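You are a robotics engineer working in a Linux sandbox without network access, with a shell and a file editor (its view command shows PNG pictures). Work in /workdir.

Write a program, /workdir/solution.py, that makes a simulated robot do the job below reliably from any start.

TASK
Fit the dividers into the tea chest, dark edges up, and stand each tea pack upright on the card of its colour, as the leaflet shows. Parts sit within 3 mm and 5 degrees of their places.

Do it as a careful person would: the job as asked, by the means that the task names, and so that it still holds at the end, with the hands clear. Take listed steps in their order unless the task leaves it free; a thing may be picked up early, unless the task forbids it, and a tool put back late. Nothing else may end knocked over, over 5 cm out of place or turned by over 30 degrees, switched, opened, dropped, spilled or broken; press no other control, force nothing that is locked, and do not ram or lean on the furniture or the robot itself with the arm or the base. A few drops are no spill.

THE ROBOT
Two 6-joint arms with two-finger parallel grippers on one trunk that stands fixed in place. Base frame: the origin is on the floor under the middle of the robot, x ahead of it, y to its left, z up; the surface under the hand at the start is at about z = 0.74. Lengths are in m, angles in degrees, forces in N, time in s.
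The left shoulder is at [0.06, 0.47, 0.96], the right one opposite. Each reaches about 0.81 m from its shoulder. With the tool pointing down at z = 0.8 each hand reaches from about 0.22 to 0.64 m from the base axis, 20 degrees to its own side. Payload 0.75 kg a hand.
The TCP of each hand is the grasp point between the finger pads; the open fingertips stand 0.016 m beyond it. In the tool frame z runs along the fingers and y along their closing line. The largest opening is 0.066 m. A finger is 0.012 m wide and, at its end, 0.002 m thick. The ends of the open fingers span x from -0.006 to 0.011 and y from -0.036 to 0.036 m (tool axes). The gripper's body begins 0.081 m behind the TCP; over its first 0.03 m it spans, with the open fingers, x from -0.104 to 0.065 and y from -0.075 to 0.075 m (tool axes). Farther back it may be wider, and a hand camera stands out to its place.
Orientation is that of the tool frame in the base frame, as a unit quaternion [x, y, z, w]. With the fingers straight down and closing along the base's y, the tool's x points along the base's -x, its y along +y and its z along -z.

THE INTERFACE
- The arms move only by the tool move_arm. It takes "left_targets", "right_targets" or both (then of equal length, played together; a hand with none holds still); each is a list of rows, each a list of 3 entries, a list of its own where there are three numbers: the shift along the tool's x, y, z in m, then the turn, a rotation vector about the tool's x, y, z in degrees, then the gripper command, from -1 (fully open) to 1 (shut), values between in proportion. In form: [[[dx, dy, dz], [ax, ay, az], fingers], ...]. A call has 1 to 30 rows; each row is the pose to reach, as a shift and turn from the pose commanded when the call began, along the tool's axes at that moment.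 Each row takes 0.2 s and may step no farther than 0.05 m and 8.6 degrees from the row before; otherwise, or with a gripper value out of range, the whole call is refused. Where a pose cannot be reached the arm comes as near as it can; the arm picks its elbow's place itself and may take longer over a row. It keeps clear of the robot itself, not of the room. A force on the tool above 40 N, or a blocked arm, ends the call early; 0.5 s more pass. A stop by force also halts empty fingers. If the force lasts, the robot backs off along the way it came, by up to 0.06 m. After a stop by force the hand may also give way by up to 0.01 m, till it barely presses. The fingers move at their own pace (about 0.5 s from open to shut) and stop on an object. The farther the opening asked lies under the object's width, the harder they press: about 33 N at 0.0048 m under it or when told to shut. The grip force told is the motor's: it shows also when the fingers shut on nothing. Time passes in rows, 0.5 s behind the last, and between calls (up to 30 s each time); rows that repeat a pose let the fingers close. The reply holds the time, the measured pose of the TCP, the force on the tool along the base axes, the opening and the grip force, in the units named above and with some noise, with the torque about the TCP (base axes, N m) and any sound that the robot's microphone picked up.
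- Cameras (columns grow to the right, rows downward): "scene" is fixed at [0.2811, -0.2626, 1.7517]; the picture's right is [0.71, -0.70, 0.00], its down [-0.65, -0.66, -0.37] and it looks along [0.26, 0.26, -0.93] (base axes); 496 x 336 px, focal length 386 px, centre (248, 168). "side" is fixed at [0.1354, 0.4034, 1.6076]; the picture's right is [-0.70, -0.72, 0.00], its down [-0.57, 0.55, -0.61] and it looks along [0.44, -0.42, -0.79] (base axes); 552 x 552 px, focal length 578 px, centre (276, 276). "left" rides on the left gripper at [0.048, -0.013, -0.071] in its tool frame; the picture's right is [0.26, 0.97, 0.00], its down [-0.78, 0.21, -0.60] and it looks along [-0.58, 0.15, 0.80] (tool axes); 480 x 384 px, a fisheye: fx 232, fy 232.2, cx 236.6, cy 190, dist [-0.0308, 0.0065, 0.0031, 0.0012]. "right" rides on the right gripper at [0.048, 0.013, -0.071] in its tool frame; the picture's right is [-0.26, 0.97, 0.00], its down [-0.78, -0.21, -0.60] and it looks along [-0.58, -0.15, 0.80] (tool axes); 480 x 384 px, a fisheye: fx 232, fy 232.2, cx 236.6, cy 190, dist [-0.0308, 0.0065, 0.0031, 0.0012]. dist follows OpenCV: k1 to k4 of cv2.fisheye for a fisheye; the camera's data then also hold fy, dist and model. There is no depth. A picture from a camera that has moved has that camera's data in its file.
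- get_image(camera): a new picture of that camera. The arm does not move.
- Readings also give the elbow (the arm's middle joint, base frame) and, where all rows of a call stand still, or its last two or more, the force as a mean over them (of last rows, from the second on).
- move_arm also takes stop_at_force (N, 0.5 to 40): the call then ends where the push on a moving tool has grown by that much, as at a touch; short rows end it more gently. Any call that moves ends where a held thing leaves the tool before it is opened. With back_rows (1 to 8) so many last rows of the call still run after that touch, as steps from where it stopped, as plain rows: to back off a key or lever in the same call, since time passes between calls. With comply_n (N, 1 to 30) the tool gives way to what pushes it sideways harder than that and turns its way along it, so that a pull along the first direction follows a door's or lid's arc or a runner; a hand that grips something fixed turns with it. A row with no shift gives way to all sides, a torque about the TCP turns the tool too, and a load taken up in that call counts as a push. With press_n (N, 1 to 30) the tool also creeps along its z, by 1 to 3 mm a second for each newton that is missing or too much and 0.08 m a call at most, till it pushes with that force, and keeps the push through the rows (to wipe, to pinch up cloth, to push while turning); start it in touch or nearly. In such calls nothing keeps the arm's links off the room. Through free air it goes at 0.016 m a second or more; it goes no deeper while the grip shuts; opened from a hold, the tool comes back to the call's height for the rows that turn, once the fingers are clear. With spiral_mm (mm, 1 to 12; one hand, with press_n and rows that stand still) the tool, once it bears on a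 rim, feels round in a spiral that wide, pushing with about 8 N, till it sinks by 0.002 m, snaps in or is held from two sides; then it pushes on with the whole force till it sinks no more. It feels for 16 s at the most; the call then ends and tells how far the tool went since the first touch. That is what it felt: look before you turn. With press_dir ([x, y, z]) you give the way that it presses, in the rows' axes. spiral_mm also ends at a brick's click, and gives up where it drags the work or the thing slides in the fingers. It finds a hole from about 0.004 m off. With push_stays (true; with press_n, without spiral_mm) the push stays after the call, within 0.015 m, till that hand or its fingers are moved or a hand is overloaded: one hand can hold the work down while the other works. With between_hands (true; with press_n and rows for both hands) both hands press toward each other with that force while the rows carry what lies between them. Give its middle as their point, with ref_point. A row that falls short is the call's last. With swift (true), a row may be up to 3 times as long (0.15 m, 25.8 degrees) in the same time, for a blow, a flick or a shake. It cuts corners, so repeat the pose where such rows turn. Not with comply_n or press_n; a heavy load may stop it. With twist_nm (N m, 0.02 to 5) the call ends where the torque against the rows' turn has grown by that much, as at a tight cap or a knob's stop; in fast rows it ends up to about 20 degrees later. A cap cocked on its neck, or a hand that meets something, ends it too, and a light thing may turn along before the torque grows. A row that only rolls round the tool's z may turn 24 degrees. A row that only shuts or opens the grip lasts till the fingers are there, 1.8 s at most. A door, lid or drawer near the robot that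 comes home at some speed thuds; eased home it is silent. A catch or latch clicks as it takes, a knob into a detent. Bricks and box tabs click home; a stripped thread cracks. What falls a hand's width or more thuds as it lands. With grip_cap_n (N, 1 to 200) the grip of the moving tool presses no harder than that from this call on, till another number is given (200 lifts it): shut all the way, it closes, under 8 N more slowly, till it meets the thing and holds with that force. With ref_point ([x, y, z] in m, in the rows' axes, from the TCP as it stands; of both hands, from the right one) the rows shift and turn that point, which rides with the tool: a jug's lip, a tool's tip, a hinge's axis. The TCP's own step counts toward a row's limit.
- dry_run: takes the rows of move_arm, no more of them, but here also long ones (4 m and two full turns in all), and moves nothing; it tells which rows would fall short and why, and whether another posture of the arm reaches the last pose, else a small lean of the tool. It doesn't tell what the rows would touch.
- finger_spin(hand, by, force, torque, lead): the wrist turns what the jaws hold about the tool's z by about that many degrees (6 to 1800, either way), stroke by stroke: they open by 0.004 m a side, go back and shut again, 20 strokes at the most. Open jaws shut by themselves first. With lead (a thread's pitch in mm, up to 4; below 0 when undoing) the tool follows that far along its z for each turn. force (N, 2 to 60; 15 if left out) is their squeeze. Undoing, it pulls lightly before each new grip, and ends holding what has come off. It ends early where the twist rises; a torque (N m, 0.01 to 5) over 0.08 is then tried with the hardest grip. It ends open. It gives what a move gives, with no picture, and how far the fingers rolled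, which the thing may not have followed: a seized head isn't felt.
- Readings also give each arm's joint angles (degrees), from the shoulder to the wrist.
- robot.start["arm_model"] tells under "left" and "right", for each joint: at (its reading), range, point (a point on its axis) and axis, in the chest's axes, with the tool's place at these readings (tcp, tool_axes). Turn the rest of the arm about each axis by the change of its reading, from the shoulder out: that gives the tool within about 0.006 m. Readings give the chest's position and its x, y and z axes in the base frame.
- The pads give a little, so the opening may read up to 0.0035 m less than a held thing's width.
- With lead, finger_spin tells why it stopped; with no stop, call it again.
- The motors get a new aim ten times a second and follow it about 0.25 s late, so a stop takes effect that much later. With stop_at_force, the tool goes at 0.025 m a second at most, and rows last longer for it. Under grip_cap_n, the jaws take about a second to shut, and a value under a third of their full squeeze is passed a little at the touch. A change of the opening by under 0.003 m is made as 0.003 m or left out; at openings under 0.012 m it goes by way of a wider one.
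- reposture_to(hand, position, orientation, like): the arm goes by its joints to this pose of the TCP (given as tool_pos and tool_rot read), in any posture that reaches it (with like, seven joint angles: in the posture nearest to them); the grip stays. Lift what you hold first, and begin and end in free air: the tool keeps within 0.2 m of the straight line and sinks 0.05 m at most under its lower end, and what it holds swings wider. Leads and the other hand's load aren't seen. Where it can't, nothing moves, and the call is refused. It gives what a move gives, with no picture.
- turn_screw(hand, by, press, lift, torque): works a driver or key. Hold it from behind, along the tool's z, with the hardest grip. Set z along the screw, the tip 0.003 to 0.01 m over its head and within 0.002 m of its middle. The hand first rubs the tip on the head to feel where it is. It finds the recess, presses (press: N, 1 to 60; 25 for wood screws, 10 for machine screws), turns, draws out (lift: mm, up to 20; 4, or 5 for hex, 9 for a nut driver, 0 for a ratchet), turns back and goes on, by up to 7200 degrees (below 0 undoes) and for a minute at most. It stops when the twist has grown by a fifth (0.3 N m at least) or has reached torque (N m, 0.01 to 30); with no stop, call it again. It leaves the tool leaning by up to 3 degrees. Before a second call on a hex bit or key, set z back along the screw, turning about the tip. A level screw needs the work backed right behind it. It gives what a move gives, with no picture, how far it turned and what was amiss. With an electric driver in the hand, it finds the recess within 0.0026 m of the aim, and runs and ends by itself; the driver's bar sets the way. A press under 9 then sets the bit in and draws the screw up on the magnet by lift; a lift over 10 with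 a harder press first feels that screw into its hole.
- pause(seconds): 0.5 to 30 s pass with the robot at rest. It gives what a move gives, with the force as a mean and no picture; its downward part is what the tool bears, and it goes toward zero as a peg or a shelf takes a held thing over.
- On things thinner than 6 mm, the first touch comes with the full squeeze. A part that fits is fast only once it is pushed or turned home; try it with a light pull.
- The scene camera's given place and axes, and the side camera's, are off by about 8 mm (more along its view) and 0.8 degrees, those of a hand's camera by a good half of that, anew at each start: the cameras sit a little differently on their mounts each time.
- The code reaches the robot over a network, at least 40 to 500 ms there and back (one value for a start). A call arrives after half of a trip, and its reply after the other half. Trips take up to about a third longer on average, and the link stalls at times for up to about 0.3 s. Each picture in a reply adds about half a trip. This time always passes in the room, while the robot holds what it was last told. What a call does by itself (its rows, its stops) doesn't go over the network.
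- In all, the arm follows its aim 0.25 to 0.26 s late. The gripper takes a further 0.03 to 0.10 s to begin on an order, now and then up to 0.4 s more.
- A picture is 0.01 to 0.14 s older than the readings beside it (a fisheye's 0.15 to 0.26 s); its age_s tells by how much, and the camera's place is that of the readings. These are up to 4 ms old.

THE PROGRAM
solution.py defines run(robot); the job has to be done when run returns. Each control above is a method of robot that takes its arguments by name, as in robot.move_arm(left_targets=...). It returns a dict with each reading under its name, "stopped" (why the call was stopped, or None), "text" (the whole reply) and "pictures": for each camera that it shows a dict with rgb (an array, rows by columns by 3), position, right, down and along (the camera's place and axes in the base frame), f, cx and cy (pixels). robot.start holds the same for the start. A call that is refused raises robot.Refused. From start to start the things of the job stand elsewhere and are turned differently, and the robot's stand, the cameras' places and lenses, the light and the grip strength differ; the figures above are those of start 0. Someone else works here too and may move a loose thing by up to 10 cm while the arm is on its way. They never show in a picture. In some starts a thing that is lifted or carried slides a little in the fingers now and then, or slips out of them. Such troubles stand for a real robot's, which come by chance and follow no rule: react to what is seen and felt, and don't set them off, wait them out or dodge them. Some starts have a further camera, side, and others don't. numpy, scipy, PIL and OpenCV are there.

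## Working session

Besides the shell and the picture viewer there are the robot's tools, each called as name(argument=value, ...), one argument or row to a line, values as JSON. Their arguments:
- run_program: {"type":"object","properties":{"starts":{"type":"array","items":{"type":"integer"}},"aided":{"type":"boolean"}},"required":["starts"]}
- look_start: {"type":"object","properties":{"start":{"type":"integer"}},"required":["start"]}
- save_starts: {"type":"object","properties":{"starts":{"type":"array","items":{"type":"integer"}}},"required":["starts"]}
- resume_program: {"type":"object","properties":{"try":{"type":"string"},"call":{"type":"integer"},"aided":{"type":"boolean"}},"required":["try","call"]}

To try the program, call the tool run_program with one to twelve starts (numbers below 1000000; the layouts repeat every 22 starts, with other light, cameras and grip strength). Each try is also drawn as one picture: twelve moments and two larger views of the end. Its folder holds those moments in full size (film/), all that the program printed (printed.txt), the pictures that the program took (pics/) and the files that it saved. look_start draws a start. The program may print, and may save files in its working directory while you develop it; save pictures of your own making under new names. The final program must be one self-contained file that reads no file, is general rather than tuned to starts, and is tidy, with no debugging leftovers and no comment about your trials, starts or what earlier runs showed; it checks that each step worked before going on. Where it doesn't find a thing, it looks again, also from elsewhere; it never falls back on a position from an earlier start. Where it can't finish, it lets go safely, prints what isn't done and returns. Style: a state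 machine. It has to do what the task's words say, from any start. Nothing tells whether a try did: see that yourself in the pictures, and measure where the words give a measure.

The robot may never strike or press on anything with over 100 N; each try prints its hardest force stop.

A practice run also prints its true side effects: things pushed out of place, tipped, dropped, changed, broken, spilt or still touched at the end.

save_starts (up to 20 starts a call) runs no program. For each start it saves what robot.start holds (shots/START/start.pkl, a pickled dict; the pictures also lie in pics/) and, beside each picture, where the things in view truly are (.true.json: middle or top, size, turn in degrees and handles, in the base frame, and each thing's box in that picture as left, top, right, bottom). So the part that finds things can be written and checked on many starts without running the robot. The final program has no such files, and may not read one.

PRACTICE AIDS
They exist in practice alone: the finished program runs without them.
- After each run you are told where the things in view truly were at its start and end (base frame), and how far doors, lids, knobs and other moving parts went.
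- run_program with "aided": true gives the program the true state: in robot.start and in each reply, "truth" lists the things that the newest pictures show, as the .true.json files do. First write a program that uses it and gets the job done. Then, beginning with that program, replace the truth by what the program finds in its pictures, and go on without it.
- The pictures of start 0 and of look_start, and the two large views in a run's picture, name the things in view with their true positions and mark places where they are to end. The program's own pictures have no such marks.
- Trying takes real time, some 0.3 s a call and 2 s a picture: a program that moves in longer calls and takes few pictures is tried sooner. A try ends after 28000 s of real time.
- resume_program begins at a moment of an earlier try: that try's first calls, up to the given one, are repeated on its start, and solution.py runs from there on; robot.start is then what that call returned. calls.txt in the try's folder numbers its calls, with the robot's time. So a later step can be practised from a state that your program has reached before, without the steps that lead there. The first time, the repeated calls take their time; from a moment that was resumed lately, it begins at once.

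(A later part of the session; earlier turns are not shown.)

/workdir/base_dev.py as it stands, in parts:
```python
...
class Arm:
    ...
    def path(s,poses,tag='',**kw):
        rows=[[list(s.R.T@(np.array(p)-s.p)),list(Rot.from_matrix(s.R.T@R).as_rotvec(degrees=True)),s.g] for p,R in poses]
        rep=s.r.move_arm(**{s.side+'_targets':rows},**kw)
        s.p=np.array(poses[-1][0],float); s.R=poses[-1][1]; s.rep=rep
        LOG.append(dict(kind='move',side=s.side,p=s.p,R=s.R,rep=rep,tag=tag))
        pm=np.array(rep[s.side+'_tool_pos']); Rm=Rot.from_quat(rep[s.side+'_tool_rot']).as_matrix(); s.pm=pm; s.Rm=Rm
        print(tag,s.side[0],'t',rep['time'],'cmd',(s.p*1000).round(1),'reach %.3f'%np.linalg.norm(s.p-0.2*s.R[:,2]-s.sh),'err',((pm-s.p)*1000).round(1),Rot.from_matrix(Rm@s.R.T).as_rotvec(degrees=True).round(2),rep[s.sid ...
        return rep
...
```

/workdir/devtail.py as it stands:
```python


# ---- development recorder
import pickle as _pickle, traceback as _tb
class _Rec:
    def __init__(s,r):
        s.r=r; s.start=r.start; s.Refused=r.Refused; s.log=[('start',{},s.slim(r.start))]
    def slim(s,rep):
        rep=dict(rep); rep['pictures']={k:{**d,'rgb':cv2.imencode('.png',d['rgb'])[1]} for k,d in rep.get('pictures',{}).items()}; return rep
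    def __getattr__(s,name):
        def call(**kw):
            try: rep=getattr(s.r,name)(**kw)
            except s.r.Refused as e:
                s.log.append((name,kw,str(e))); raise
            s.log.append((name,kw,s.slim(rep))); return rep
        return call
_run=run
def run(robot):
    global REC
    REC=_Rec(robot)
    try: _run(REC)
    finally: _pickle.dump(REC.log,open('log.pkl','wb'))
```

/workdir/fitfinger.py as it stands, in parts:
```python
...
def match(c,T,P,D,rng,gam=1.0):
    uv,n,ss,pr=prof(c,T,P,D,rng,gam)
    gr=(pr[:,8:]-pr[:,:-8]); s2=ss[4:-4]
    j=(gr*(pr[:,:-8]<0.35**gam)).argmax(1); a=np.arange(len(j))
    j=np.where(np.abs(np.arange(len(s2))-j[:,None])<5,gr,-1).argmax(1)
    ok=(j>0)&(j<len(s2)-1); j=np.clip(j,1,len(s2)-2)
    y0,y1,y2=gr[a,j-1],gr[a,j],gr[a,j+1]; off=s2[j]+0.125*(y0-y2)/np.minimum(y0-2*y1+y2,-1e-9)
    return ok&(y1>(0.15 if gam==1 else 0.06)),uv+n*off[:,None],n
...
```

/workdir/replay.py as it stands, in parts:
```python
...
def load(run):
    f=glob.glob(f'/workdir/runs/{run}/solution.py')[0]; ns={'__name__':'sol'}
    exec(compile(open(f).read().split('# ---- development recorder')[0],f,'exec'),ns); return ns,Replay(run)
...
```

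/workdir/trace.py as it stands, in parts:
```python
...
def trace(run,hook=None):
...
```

```bash
cd /workdir && for r in 102 124; do awk '/> enter_far_slot/{f=1} /STATE check_part/{if(f)exit} f' runs/058_start$r/trace.txt | grep -v "fit long" | cut -c1-175; done; cat > /tmp/chk.py <<'E'
import sys,pickle,glob,re,numpy as np,os
np.set_printoptions(suppress=True,precision=2,linewidth=200)
C=np.array([(x,k*48) for x in(39,-39) for k in(1.5,.5,-.5,-1.5)]); cols='black blue green yellow red orange purple white'.split(); A=[]
for f in sorted(glob.glob('runs/0[3-5]*/trace.txt')):
    run=os.path.dirname(f)
    if run[5:8] not in('035','036','042','043','045','058'): continue
    L=pickle.load(open(run+'/log.pkl','rb')); ch=None; chs={}
    for i,(n,k,r) in enumerate(L):
        if isinstance(r,dict) and r.get('truth'):
            for t in r['truth']:
                if t['name']=='tea chest': ch=t
        chs[i]=ch
    for l in open(f):
        m=re.match(r'\s*(\d+)\s+CHECK (\w+) pack ([\d.]+) \[([^\]]*)\] \[([^\]]*)\]',l)
        if not m: continue
        i=int(m[1]); T=[t for t in L[i][2].get('truth') or [] if t['name']==m[2]+' tea pack']
        if not T: continue
        c=chs[i]; a=np.radians(c['yaw']+90); R=np.array([[np.cos(a),np.sin(a)],[-np.sin(a),np.cos(a)]]); k=cols.index(m[2])
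        e=R@(np.array(T[0]['centre'])-c['centre'])[:2]*1000-C[k]-(0.4,0); v=np.array(m[4].split(),float); w=np.radians(np.array(m[5].split(),float))
        A.append((int(run[5:8]),int(run[14:]),i,k,v[0]+41*w[1],v[1]-41*w[0],*e))
A=np.array(A); np.save('/tmp/chk.npy',A); A=A[abs(A[:,6:]).max(1)<5]
d=A[:,6:8]-A[:,4:6]; print(len(A))
for k in range(8): s=A[:,3]==k; print(cols[k],'vision',A[s,4:6].mean(0),A[s,4:6].std(0),'truth-vision',d[s].mean(0),d[s].std(0))
print('slope',[np.polyfit(A[:,4+j],A[:,6+j],1) for j in(0,1)])
r=np.linalg.norm(A[:,4:6],axis=1); print(np.percentile(r,[50,75,90,95,98]))
E
python3 - < /tmp/chk.py
```

```text
  69   > enter_far_slot
  70    FEEL l [333. -10. 819.] err [-0.4 -0.1  2.3] [-0.1 -0.   0.2] w=6.8 F=[-0.6, -0.5, 0.5]  at [-2.8 -0.7 32.4 -2.8  0.1 32.8]
  71       fit chest q=0.90 n=279 d= [-0.7 -0.3 -0. ] [-0.02 -0.06 -0.05]
  71       fit chest q=0.89 n=280 d= [-0.7 -0.3 -0. ] [-0.03 -0.15 -0.03]
  71    SEEN [-2.6  0.  31.5 -2.6  1.4 33.3] [-2.6  0.7 32.4] [ 0.15 -0.52  0.41]
  72    FEEL l [332. -13. 803.] err [ 0.9  1.7 12.3] [0.  0.3 0.2] w=6.8 F=[-6.6, 13.4, 17.0]  at [-1.6  0.7 26.4 -1.6  1.2 26.2]
  72   > finish
  73    FEEL l [332. -13. 805.] err [ 2.1 -0.1  9.6] [-0.5 -0.4  0.2] w=6.8 F=[-0.2, 1.2, 0.5]  at [ 0.5  2.2 25.3  0.4  2.8 26.8]
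  74       fit chest q=0.89 n=252 d= [ 1.8 -2.4 -0.1] [-0.01 -0.1  -0.1 ]
  74       fit chest q=0.90 n=252 d= [ 1.8 -2.4 -0.1] [-0.   -0.17 -0.07]
  74    SEEN [-2.1  0.4 25.3 -2.1  1.3 25.7] [-2.1  0.8 25.5] [ 0.33 -0.13  0.28]
  75    FEEL l [334. -15. 804.] err [0.6 0.8 2.1] [ 0.1 -0.1  0.2] w=6.8 F=[0.4, -1.8, -1.1]  at [-0.8  0.5 17.7 -0.8  1.1 17.5]
  76    FEEL l [334. -15. 785.] err [ 1.2 -0.1 18. ] [-0.6  0.2  0.1] w=6.8 F=[-8.2, 13.3, 22.0]  at [ 0.5  1.1 13.3  0.5  1.4 15.2]
  77       fit chest q=0.84 n=207 d= [ 0.8 -0.9 -0.1] [ 0.05 -0.05 -0.03]
  77       fit chest q=0.82 n=208 d= [ 0.8 -0.9 -0.2] [ 0.08 -0.08 -0.01]
  77    SEEN [-1.3  0.6 14.7 -1.3  0.6 12.7] [-1.3  0.6 13.7] [-0.14  0.61 -0.01]
  78    FEEL l [335. -16. 792.] err [0.  0.  3.1] [-0.3 -0.2  0.2] w=6.8 F=[0.7, -1.9, -0.1]  at [ 0.1 -0.1  6.4  0.1  0.5  7.4]
  79    FEEL l [335. -16. 784.] err [ 0.7 -0.3  3.7] [-0.1 -0.3  0.2] w=6.8 F=[-2.4, 3.5, 3.3]  at [ 0.4  0.7 -0.5  0.4  1.4 -0.1]
  80    SLID long divider [-1.5 -0.2 -0.7] [-0.26  2.37 -0.15]
  80       fit chest q=0.84 n=157 d= [ 0.3 -0.4 -0. ] [ 0.02 -0.03 -0.07]
  80       fit chest q=0.84 n=157 d= [ 0.3 -0.4 -0.1] [ 0.03 -0.05 -0.06]
  80    SEEN [-1.8  0.4  2.1 -1.9  1.  -5.3] [-1.8  0.7 -1.6] [0.16 2.24 0.17]
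  81    FEEL l [336. -16. 787.] err [-0.1  0.4  0.3] [ 0.3  0.2 -0.1] w=6.8 F=[-0.5, -0.2, -1.3]  at [-2.4  0.3  2.7 -2.5  0.5 -5.6]
  82    grip (18.0,) w=17.9
  83    move l [337. -16. 848.] err [-0.7  0.1  1.3] [-0.1 -0.  -0.1] w=17.9 F=[0.9, -0.2, -0.6]
  70   > enter_far_slot
  71    FEEL l [326. -18. 817.] err [-0.7  0.2  1.5] [-0.2  0.1 -0. ] w=7.0 F=[0.4, 0.0, 0.4]  at [-3.1 -0.7 31.4 -3.1 -0.8 32.2]
  72       fit chest q=0.92 n=322 d= [-0.7 -0.3 -0.1] [-0.12 -0.01 -0.1 ]
  72       fit chest q=0.91 n=322 d= [-0.7 -0.3 -0.1] [-0.15 -0.04 -0.1 ]
  72    SEEN [-3.4 -0.5 32.8 -3.5  0.4 30.5] [-3.4 -0.1 31.6] [0.25 0.7  0.27]
  73    FEEL l [326. -21. 800.] err [0.9 1.4 6.3] [ 0.  -0.   0.1] w=7.0 F=[-3.4, 8.3, 10.2]  at [-1.4  0.8 20.3 -1.4  1.3 20.2]
  73   > finish
  74    FEEL l [326. -21. 796.] err [1.2 0.7 9.3] [-0.2 -0.1  0.1] w=7.0 F=[-1.9, 4.6, 3.2]  at [-0.5  1.3 19.3 -0.5  1.5 20. ]
  75       fit chest q=0.87 n=280 d= [ 1.2 -1.9  0.3] [-0.02 -0.05 -0.16]
  75       fit chest q=0.87 n=280 d= [ 1.2 -1.9  0.3] [-0.02 -0.06 -0.16]
  75    SEEN [-2.1  0.  18.8 -2.1  0.6 19.8] [-2.1  0.3 19.3] [ 0.12 -0.31  0.16]
  76    FEEL l [327. -23. 796.] err [ 0.3  1.1 -0.8] [-0.   0.1  0.1] w=7.0 F=[0.5, -2.8, -0.5]  at [-1.1  0.2  8.5 -1.1  0.4  8.6]
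  77    FEEL l [327. -23. 782.] err [0.3 0.4 5.7] [-0.1 -0.1  0.2] w=7.0 F=[-3.5, 8.6, 9.0]  at [-0.3  0.1  1.6 -0.3  0.8  1.9]
  78       fit chest q=0.85 n=220 d= [ 0.4 -1.  -0. ] [ 0.   -0.07 -0.04]
  78       fit chest q=0.85 n=220 d= [ 0.4 -1.  -0. ] [ 0.   -0.12 -0.02]
  78    SEEN [-2.   0.1  3.4 -2.1  0.4 -1.8] [-2.1  0.3  0.8] [0.01 1.55 0.09]
  79    FEEL l [328. -22. 788.] err [-0.2 -0.   0.2] [-0.1  0.1  0.1] w=7.0 F=[-1.9, 2.1, 5.2]  at [-2.  -0.2  3.5 -2.1  0.3 -1.5]
  80    grip (18.0,) w=18.1
  81    move l [328. -23. 848.] err [-1.  -0.4 -3.2] [-0.1  0.3 -0.1] w=18.1 F=[0.3, -0.2, -0.3]
842
black vision [-0.24 -0.24] [0.62 0.78] truth-vision [ 0.19 -0.29] [0.66 0.52]
blue vision [-0.23 -0.13] [0.75 0.74] truth-vision [-0.02 -0.08] [0.59 0.53]
green vision [-0.1  -0.23] [0.88 0.74] truth-vision [-0.02 -0.17] [0.54 0.55]
yellow vision [-0.57 -0.13] [0.71 0.73] truth-vision [ 0.04 -0.14] [0.66 0.51]
red vision [-0.34 -0.25] [0.55 0.62] truth-vision [ 0.04 -0.29] [0.65 0.38]
orange vision [-0.17 -0.15] [0.85 0.69] truth-vision [ 0.05 -0.16] [0.52 0.49]
purple vision [-0.7   0.14] [0.72 0.62] truth-vision [-0.12 -0.18] [0.47 0.56]
white vision [-0.48  0.02] [0.69 0.53] truth-vision [ 0.06 -0.11] [0.55 0.49]
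slope [array([1.03, 0.03]), array([ 0.99, -0.18])]
[0.89 1.26 1.67 1.92 2.28]
```

```bash
cd /workdir && ls && wc -l src/* && cat build.sh && cat endcheck.py
```

```text
an1.pkl
an1.py
an2.py
base_dev.py
build.sh
bundle.py
chestfit.pkl
cmp.py
collect.py
devtail.py
dv.py
e1.py
ed.py
endcheck.py
ends.py
ends2.py
ends3.py
ex.py
exp1.py
exp2.py
exp3.py
exp_drop.py
exp_park.py
farstats.py
fc.py
fc2.py
final_v1.py
final_v2.py
final_v3.py
fing0.pkl
fing1.pkl
first.py
fitchest.py
fitfinger.py
fsets.py
hdbad.py
held.py
helds.py
heldset.py
kin.py
kinfit.pkl
letters.py
lib.py
mont.py
moved.py
near.py
off.pkl
oor.py
picreplay.py
pics
pics.py
reach.py
replay.py
runs
seeks.py
shots
show.py
sk.py
solution.py
src
src_v1
src_v2
src_v3
src_v4
src_v5
src_v6
src_v7
src_v8
src_v9
start0
sv.py
t_a.py
t_b1.py
t_b2.py
t_c2.py
t_c3.py
t_c4.py
t_c5.py
t_c6.py
t_c7.py
t_cal.py
t_collect.py
t_dims.py
t_dims2.py
t_dims3.py
t_dims4.py
t_dv.py
t_first.py
t_hd.py
t_hd2.py
t_held.py
t_held2.py
t_held3.py
t_home.py
t_joint.py
t_k1.py
t_k2.py
t_kin.py
t_lag.py
t_lag2.py
t_lag3.py
t_lag4.py
t_lay.py
t_off.py
t_off2.py
t_p2.py
t_packs.py
t_r1.py
t_r2.py
t_scene.py
t_seek.py
t_sv.py
t_weak.py
t_z.py
tail_drop.py
tail_dry.py
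tail_faces.py
tail_far.py
tail_jolt.py
tail_miss.py
tail_sv.py
tail_swing.py
tail_topple.py
tints.py
tr.sh
trace.py
trall.sh
truth.py
tt.py
unused.py
v
views.pkl
vis.py
weak.py
x.txt
   95 src/10_geometry.py
  326 src/20_vision.py
  166 src/30_parts.py
  212 src/40_arm.py
  342 src/50_world.py
  448 src/60_skills.py
  335 src/90_job.py
 1924 total
#!/bin/bash
# build.sh final | build.sh dev [mainfile]
cd /workdir
if [ "$1" = final ]; then cat src/[1-9]*.py | grep -v "# DEV" > solution.py; else cat src/[1-8]*.py ${2:-src/9*.py} devtail.py > solution.py; fi
python3 -c "import ast;ast.parse(open('solution.py').read())" && wc -l solution.py
"""stdin: start: 4 divider yaws | 12 x,y pairs (mm) as the run prints them"""
import sys,numpy as np
np.set_printoptions(suppress=True,precision=1,linewidth=200)
C=np.array([(x,k*48) for x in(39,-39) for k in(1.5,.5,-.5,-1.5)]); A=[]
for line in sys.stdin:
    name,rest=line.split(':'); y,p=rest.split('|'); y=np.array(y.split(),float)+(90,0,0,0); p=np.array(p.split(),float).reshape(12,2)
    a=np.radians(y.mean()); R=np.array([[np.cos(a),np.sin(a)],[-np.sin(a),np.cos(a)]])
    e=(p[4:]-p[:4].mean(0))@R.T-C; A.append(e); print(name,np.linalg.norm(e,axis=1))
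A=np.array(A); print('mean',A.mean(0).T,'sd',A.std(0).T,sep='\n')
```

```bash
cd /workdir && cat src/10_geometry.py src/20_vision.py
```

```text
"""Fit the dividers into the tea chest and stand each tea pack on the card of its colour.

A fixed camera finds the things roughly; the hand cameras then fit their outlines closely. The chest is
drawn into reach, the left hand fits the dividers, the right hand the packs, and the chest is pushed back.
The state machine that does this is Job, at the end of the file.

Poses are 4 x 4 matrices in m. The sizes of things, the finger openings and small distances are in mm.
"""

from collections import Counter
from contextlib import suppress
from copy import deepcopy
from itertools import product

import cv2
import numpy as np
from scipy.ndimage import grey_dilation
from scipy.optimize import least_squares, linear_sum_assignment
from scipy.spatial.transform import Rotation

MM = 0.001


# ---------------------------------------------------------------- geometry

def pose(rotation=np.eye(3), position=(0, 0, 0)):
    frame = np.eye(4)
    frame[:3, :3], frame[:3, 3] = rotation, position
    return frame


def shift(x=0.0, y=0.0, z=0.0):
    return pose(position=(x, y, z))


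def offset(x=0.0, y=0.0, z=0.0):
    """A shift given in mm."""
    return shift(x * MM, y * MM, z * MM)


def turn(axis, degrees):
    return pose(Rotation.from_euler(axis, degrees, degrees=True).as_matrix())


def inverse(frame):
    return pose(frame[:3, :3].T, -frame[:3, :3].T @ frame[:3, 3])


def carry(frame, points):
    return np.asarray(points, float) @ frame[:3, :3].T + frame[:3, 3]


def from_vector(vector):
    """A frame from a shift (m) and a rotation vector (rad)."""
    return pose(Rotation.from_rotvec(vector[3:]).as_matrix(), vector[:3])


def to_vector(frame):
    return np.r_[frame[:3, 3], Rotation.from_matrix(frame[:3, :3]).as_rotvec()]


def orthonormal(columns):
    left, _, right = np.linalg.svd(np.array(columns, float).T)
    return left @ right


def unit(vectors):
    return vectors / (np.linalg.norm(vectors, axis=-1, keepdims=True) + 1e-12)


def heading(frame):
    return np.degrees(np.arctan2(frame[1, 0], frame[0, 0]))


def wrapped(degrees, period=360.0):
    return (degrees + period / 2) % period - period / 2


def gap(first, second):
    """Distance (m) and angle (degrees) between two frames."""
    vector = to_vector(inverse(first) @ second)
    return np.linalg.norm(vector[:3]), np.degrees(np.linalg.norm(vector[3:]))


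def blend(first, second, share):
    return first @ from_vector(share * to_vector(inverse(first) @ second))


def doubt(millimetres, degrees, frame=np.eye(4)):
    """Covariance of a pose that is unsure by so much along and about the axes of frame."""
    sigma = np.r_[np.broadcast_to(millimetres, 3) * MM, np.radians(np.broadcast_to(degrees, 3))]
    rotation = frame[:3, :3]
    lever = np.cross(frame[:3, 3], rotation.T).T
    adjoint = np.block([[rotation, lever], [np.zeros((3, 3)), rotation]])
    return adjoint @ np.diag(sigma ** 2) @ adjoint.T


# ---------------------------------------------------------------- pictures

TABLE = 0.74
BENCH = (0.20, 0.80, -0.58, 0.58)
HUES = {"red": (0, 9), "orange": (24, 8), "yellow": (50, 11), "green": (125, 35),
        "blue": (218, 22), "purple": (283, 25)}


def ramp(value, low, high):
    return np.clip((value - low) / (high - low), 0.0, 1.0)


def likeness(rgb, colour, faded=False):
    """How much white-balanced pixels look like the named colour, from 0 to 1; faded allows for glare and shade."""
    hsv = cv2.cvtColor(np.ascontiguousarray(rgb, np.float32), cv2.COLOR_RGB2HSV)
    hue, saturation, value = hsv[..., 0], hsv[..., 1], hsv[..., 2]
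    if colour == "white":
        return ramp(saturation, 0.28, 0.18) * ramp(value, 170, 225)
    if colour == "black":
        return ramp(saturation * value, 24, 12) * ramp(value, 125, 95)
    if colour == "table":
        return ramp(saturation, 0.2, 0.12) * ramp(value, 60, 100)
    if colour == "wood":
        return ramp(abs(hue - 36), 11, 7) * ramp(saturation, 0.28, 0.37) * ramp(value, 30, 60)
    if colour == "brown":
        return ramp(abs(wrapped(hue - 20)), 28, 20) * ramp(saturation, 0.1, 0.2)
    if colour == "cool":
        return ramp(abs(hue - 200), 115, 100) * ramp(saturation, 0.25, 0.4) * ramp(value, 40, 70)
    if colour == "lit orange":  # glare turns it to a pale yellow
        pale = ramp(abs(hue - 47), 20, 15) * ramp(abs(saturation - 0.35), 0.23, 0.15) * ramp(value, 190, 220)
        return np.maximum(pale, likeness(rgb, "orange"))
    middle, spread = HUES[colour]
    least = {"red": 0.4, "orange": 0.4, "yellow": 0.22 - 0.17 * ramp(value, 240, 252)}.get(colour, 0.22)
    if faded:
        least, spread, value = least * (0.9 - 0.6 * ramp(value, 160, 220)), 1.2 * spread, 3 * value
    return (ramp(abs(wrapped(hue - middle)), 1.5 * spread, 0.8 * spread)
            * ramp(saturation, least, least + 0.12) * ramp(saturation * value, 15, 35))


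class View:
    """One picture with its lens, its place, and the part of it that is free of the fingers."""

    def __init__(self, picture, place=None, balance=None):
        self.rgb = cv2.GaussianBlur(picture["rgb"].astype(np.float32), (0, 0), 0.6)
        self.focal = np.array([picture["f"], picture.get("fy", picture["f"])])
        self.centre = np.array([picture["cx"], picture["cy"]])
        self.distortion = picture.get("dist")
        self.place = self.told_place(picture) if place is None else place
        self.free = np.zeros(self.rgb.shape[:2], np.uint8)
        self.free[2:-2, 2:-2] = 1
        if self.distortion is not None:
            rows, columns = np.indices(self.free.shape)
            self.free[np.hypot(columns - self.centre[0], rows - self.centre[1]) > 234] = 0
        self.balance = self.table_balance() if balance is None else balance
        self.rgb *= 1 + (self.balance - 1) * ramp(self.rgb[..., 1:2], 254, 235)

    @staticmethod
    def told_place(picture):
        return pose(orthonormal([picture["right"], picture["down"], picture["along"]]), picture["position"])

    def pixels(self, points, frame=np.eye(4)):
        """Where points, given in frame, lie in the picture."""
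        seen = carry(inverse(self.place) @ frame, points)
        if self.distortion is None:
            return seen[..., :2] / seen[..., 2:] * self.focal + self.centre
        radius = np.hypot(seen[..., :1], seen[..., 1:2]) + 1e-12
        angle = np.minimum(np.arctan2(radius, seen[..., 2:]), 1.7)
        stretch = np.polyval([*self.distortion[::-1], 1.0], angle ** 2)
        return seen[..., :2] * (angle * stretch / radius) * self.focal + self.centre

    @staticmethod
    def sample(image, pixels):
        return cv2.remap(image, pixels.astype(np.float32), None, cv2.INTER_LINEAR)

    def table_balance(self):
        """Gains that turn the table, which is the largest light area, to a neutral and light grey."""
        pixels = self.pixels(grid((0.21, 0.6, -0.5, 0.5), TABLE, 5 * MM))
        colours = self.sample(self.rgb, pixels)[self.sample(self.free, pixels) > 0]
        colours = colours[(colours[:, 1] > 0.75 * np.percentile(colours[:, 1], 80)) & (colours.max(1) < 252)] + 0.1
        if len(colours) < 20:
            return np.ones(3, np.float32)
        return np.median(colours.mean(1, keepdims=True) / colours, axis=0) * max(1.0, 160 / np.median(colours.mean(1)))

    def cover(self, corners, frame, margin=3):
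        """Rule out the pixels of a convex body."""
        corners = np.asarray(corners, float)
        share = np.linspace(0, 1, 9)[:, None, None, None]
        points = (corners[:, None] * share + corners[None] * (1 - share)).reshape(-1, 3)
        outline = cv2.convexHull(np.round(self.pixels(points, frame)).astype(np.int32))
        cv2.fillConvexPoly(self.free, outline, 0)
        cv2.polylines(self.free, [outline], True, 0, 2 * margin)


def grid(area, height, step):
    x, y = np.meshgrid(np.arange(area[0] + step / 2, area[1], step),
                       np.arange(area[2] + step / 2, area[3], step), indexing="ij")
    return np.stack([x, y, np.full_like(x, height)], axis=-1)


def around(point, reach):
    return point[0] - reach, point[0] + reach, point[1] - reach, point[1] + reach


def search(view, layers, level, area, headings):
    """Slide a pattern of coloured layers (colour, weight, points) over an area.

    Returns the best pose and its score; a perfect match scores the sum of the positive weights.
    """
    step = 3 * MM
    half = int(max(np.linalg.norm(points[:, :2], axis=1).max() for *_, points in layers) / step) + 2
    wide = np.add(area, np.array([-1, 1, -1, 1]) * half * step)
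    maps = []
    for colour, weight, points in layers:
        cells = grid(wide, level + points[0, 2], step)
        pixels = view.pixels(cells)
        seen = view.sample(likeness(view.rgb, colour), pixels)
        seen = cv2.morphologyEx(seen, cv2.MORPH_CLOSE, np.ones((3, 3)))
        maps.append(weight * np.where(view.sample(view.free, pixels) > 0, seen, 0.4).astype(np.float32))
    best = None, -np.inf
    for angle in headings:
        total = 0.0
        for (*_, points), values in zip(layers, maps):
            kernel = np.zeros((2 * half + 1, 2 * half + 1), np.float32)
            spots = np.round(carry(turn("z", angle), points)[:, :2] / step).astype(int) + half
            np.add.at(kernel, tuple(spots.T), 1.0 / len(spots))
            total = total + cv2.filter2D(values, -1, kernel)[half:-half, half:-half]
        row, column = np.unravel_index(total.argmax(), total.shape)
        if total[row, column] > best[1]:
            best = shift(*cells[row + half, column + half, :2], level) @ turn("z", angle), total[row, column]
    return best


# ---------------------------------------------------------------- fitting outlines

class Shape:
    """Edges to look for, and the boxes that can hide them. Measures are given in mm."""

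    def __init__(self):
        self.points, self.along, self.inward = np.zeros((3, 0, 3))
        self.kinds = np.zeros(0, object)
        self.boxes = []

    def line(self, start, end, inward, kind, spacing=4.0):
        start, end = np.array(start, float), np.array(end, float)
        count = max(2, int(np.linalg.norm(end - start) / spacing + 0.123))
        points = start + (end - start) * ((np.arange(count) + 0.7) / (count + 0.4))[:, None]
        self.points = np.vstack([self.points, points * MM])
        self.along = np.vstack([self.along, np.tile(unit(end - start), (count, 1))])
        self.inward = np.vstack([self.inward, np.tile(unit(np.array(inward, float)), (count, 1))])
        self.kinds = np.append(self.kinds, [kind] * count)

    def rectangle(self, x0, x1, y0, y1, z, kind, sides="xXyY", spacing=4.0):
        lines = {"x": ((x0, y0, z), (x0, y1, z), (x1 - x0, 0, 0)), "X": ((x1, y0, z), (x1, y1, z), (x0 - x1, 0, 0)),
                 "y": ((x0, y0, z), (x1, y0, z), (0, y1 - y0, 0)), "Y": ((x0, y1, z), (x1, y1, z), (0, y0 - y1, 0))}
        for side in sides:
            self.line(*lines[side], kind, spacing)

    def box(self, corner, opposite, eye=None, outline=None, crease=None, spacing=4.0):
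        """A solid box; with eye, also its outline and its inner creases as seen from there."""
        low, high = np.minimum(corner, opposite) * 1.0, np.maximum(corner, opposite) * 1.0
        self.boxes.append((np.eye(4), low * MM, high * MM))
        if eye is None:
            return
        for axis in range(3):
            across = [(axis + 1) % 3, (axis + 2) % 3]
            for signs in np.array([(-1, -1), (-1, 1), (1, -1), (1, 1)]):
                start, end, inward = low.copy(), high.copy(), np.zeros(3)
                start[across] = end[across] = np.where(signs > 0, high[across], low[across])
                inward[across] = -signs
                facing = unit(eye / MM - (start + end) / 2)[across] * signs
                if facing.min() < 0 < facing.max() and outline:
                    self.line(start, end, inward, outline, spacing)
                elif facing.min() > 0.06 and crease:
                    self.line(start, end, inward, crease, spacing)

    def add(self, other, frame, edges=True):
        self.boxes += [(frame @ inner, low, high) for inner, low, high in other.boxes]
        if edges:
            self.points = np.vstack([self.points, carry(frame, other.points)])
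            self.along = np.vstack([self.along, other.along @ frame[:3, :3].T])
            self.inward = np.vstack([self.inward, other.inward @ frame[:3, :3].T])
            self.kinds = np.append(self.kinds, other.kinds)
        return self

    def distance(self, points):
        """Roughly how far each point is from the boxes; inside, it is below zero."""
        least = np.inf
        for frame, low, high in self.boxes:
            local = carry(inverse(frame), points)
            least = np.minimum(least, np.maximum(low - local, local - high).max(-1))
        return least

    def visible(self, eye):
        shown = np.ones(len(self.points), bool)
        for frame, low, high in self.boxes:
            origin = carry(inverse(frame), eye)
            rays = carry(inverse(frame), self.points) - origin + 1e-12
            first, second = (low + 0.1 * MM - origin) / rays, (high - 0.1 * MM - origin) / rays
            enter, leave = np.minimum(first, second).max(1), np.maximum(first, second).min(1)
            shown &= ~((enter < leave) & (enter < 1) & (leave > 0))
        return shown


def plausible(kind, inner, outer):
    """How well the colours on the two sides of a step suit this kind of edge, from 0 to 1."""
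    lighter = np.log((inner.max(-1) + 15) / (outer.max(-1) + 15))
    if kind == "light":
        return ramp(lighter, 0.0, 0.12)
    if kind == "dark":
        return ramp(-lighter, 0.0, 0.12)
    if kind == "finger":
        return ramp(-lighter, 0.1, 0.4) * ramp(inner.max(-1), 130, 90) * ramp(outer.max(-1), 50, 90)
    if kind in ("strip", "strip end"):
        outside = ramp((outer - inner) @ np.array([0.5, 0.5, -0.8]), 2, 10)
        if kind == "strip end":
            outside = np.maximum(outside, likeness(outer, "cool"))
        return outside * (1 - 0.7 * likeness(inner, "wood")) * (1 - likeness(inner, "cool"))
    if kind == "far strip":
        return likeness(inner, "brown") * ramp((inner - outer)[..., 0], 4, 14)
    if kind == "wood":
        return 0.35 + 0.65 * likeness(inner, "wood")
    if kind == "card":
        return np.maximum(ramp(lighter, 0.0, 0.12), likeness(outer, "brown") - 0.7 * likeness(inner, "brown"))
    if kind == "tray":
        return likeness(inner, "brown") * likeness(outer, "table")
    colour, *crease = kind.split()
    if colour == "white":
        inside, outside = (ramp(np.ptp(rgb, axis=-1) / (rgb.max(-1) + 1), 0.42, 0.3) * ramp(rgb.max(-1), 55, 85)
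                           for rgb in (inner, outer))
        return inside * (outside if crease else 0.6 + 0.4 * ramp(lighter, 0.0, 0.12))
    inside, outside = (np.maximum(likeness(rgb, colour), 0.7 * likeness(rgb, colour, faded=True))
                       for rgb in (inner, outer))
    return np.maximum(inside * (outside if crease else 1 - 0.5 * outside), 0.28)


class Steps:
    """The colour steps that lie across a shape's edges in a picture, near where a pose puts them."""

    PITCH = 0.5

    def __init__(self, view, shape, frame, root, least_reach):
        shown = shape.visible(carry(inverse(frame), view.place[:3, 3]))
        shown &= view.sample(view.free, view.pixels(shape.points, frame)[None])[0] > 0
        self.count = int(shown.sum())
        if self.count < 8:
            return
        self.points, self.kinds = shape.points[shown], shape.kinds[shown]
        self.spots = view.pixels(self.points, frame)
        slope = np.stack([view.pixels(self.points + 1e-5 * axis, frame) - self.spots for axis in np.eye(3)], 1) / 1e-5
        tangent = unit(np.einsum("ni,nij->nj", shape.along[shown], slope))
        normal = tangent[:, ::-1] * (-1, 1)
        self.normal = normal * np.sign(np.einsum("ni,nij,nj->n", shape.inward[shown], slope, normal))[:, None]
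        push = np.einsum("nij,nj->ni", slope, self.normal)
        self.effect = np.hstack([push, np.cross(self.points, push)]) @ root
        self.spread = np.linalg.norm(self.effect, axis=1)
        self.reach = int(np.clip(3 * np.percentile(self.spread, 90), 5, 60)) if least_reach is None else least_reach
        offsets = np.arange(-self.reach - 2, self.reach + 2.1, self.PITCH)
        track = self.spots[:, None] + offsets[:, None] * self.normal[:, None]
        colours = sum(view.sample(view.rgb, track + side * tangent[:, None]) for side in (-1, 0, 1)) / 3
        free = view.sample(view.free, track) > 0
        change = np.linalg.norm(colours[:, 4:] - colours[:, :-4] + colours[:, 3:-1] - colours[:, 1:-3], axis=-1)
        before, here, after = change[:, 1:-3], change[:, 2:-2], change[:, 3:-1]
        self.offsets = offsets[4:-4] + self.PITCH * np.clip(
            0.5 * (before - after) / np.minimum(before - 2 * here + after, -1e-6), -0.5, 0.5)
        contrast = here * np.clip(70 / (colours[:, 4:-4].max(-1) + 1), 1, 2)
        self.weights = ramp(contrast, 6, 40) ** 0.5 * ((here > before) & (here >= after) & free[:, 8:] & free[:, :-8])
        for kind in set(self.kinds):
            rows = self.kinds == kind
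            sides = colours[rows, 7:-1], colours[rows, 1:-7]
            suits = plausible(kind, *sides)
            if kind == "far strip":  # blur can merge a divider's dark strip with the 1 mm of wood around it
                sharp = plausible("strip", *sides)
                self.offsets[rows] += (suits >= sharp) * (shape.inward[shown] * push).sum(1)[rows, None] * MM
                suits = np.maximum(suits, sharp)
            self.weights[rows] *= suits

    def best_guess(self):
        """The change of pose, in units of its doubt, that explains the most steps."""
        random = np.random.default_rng(0)
        leaders, scale = np.zeros((1, 6)), 1.2
        for draws in (4000, 2000, 1500, 1000, 1000):
            width = max(0.8, 0.25 * scale * np.median(self.spread)) / self.PITCH
            span = np.arange(-int(2 * width), int(2 * width) + 1)
            table = grey_dilation(self.weights, structure=-(span[None] / (2 * width)) ** 2, mode="constant")
            table[:, [0, -1]] = 0
            guesses = leaders[random.integers(len(leaders), size=draws)] + scale * random.normal(size=(draws, 6))
            guesses = np.vstack([leaders, guesses])
            cells = np.round((guesses @ self.effect.T + self.reach) / self.PITCH).astype(int)
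            score = table[np.arange(self.count), np.clip(cells, 0, table.shape[1] - 1)].mean(1)
            leaders = guesses[np.argsort(0.003 * (guesses ** 2).sum(1) - score)[:30]]
            scale *= 0.45
        return leaders[0]

    def nearest(self, width):
        """For each point the offset of the likeliest step close by, and the trust in it."""
        trust = self.weights / (1 + (self.offsets / width) ** 2) ** 2
        choice = np.arange(self.count), trust.argmax(1)
        return self.offsets[choice], trust[choice]


class Fit:
    """A shape's pose in a picture: frame, its covariance, and the share of the edges that were found."""

    def __init__(self, view, outline, frame, covariance):
        self.frame, self.covariance, self.quality, self.count, self.found = frame, covariance, 0.0, 0, 0
        root = np.linalg.cholesky(covariance + 1e-12 * np.eye(6))
        change = np.zeros(6)
        for share, width in ((1, None), (0.3, None), (1, 3.0), (1, 2.0), (1, 1.5), (1, 1.2), (1, 1.2)):
            if width is None or width > 2:
                shape = outline(carry(inverse(self.frame), view.place[:3, 3]))
            steps = Steps(view, shape, self.frame, share * root, width and 4)
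            if steps.count < 8:
                return
            if width is None:
                change = change + share * steps.best_guess()
            else:
                offsets, trust = steps.nearest(width)
                information = steps.effect.T @ (steps.effect * trust[:, None]) + np.eye(6)
                change = change + np.linalg.solve(information, steps.effect.T @ (offsets * trust) - change)
            self.frame = frame @ from_vector(root @ change)
        self.covariance = root @ np.linalg.inv(information) @ root.T
        self.count, self.found = steps.count, (trust > 0.2).sum()
        self.quality = self.found / np.hypot(self.count, 50)
        self.steps = steps  # DEV
```

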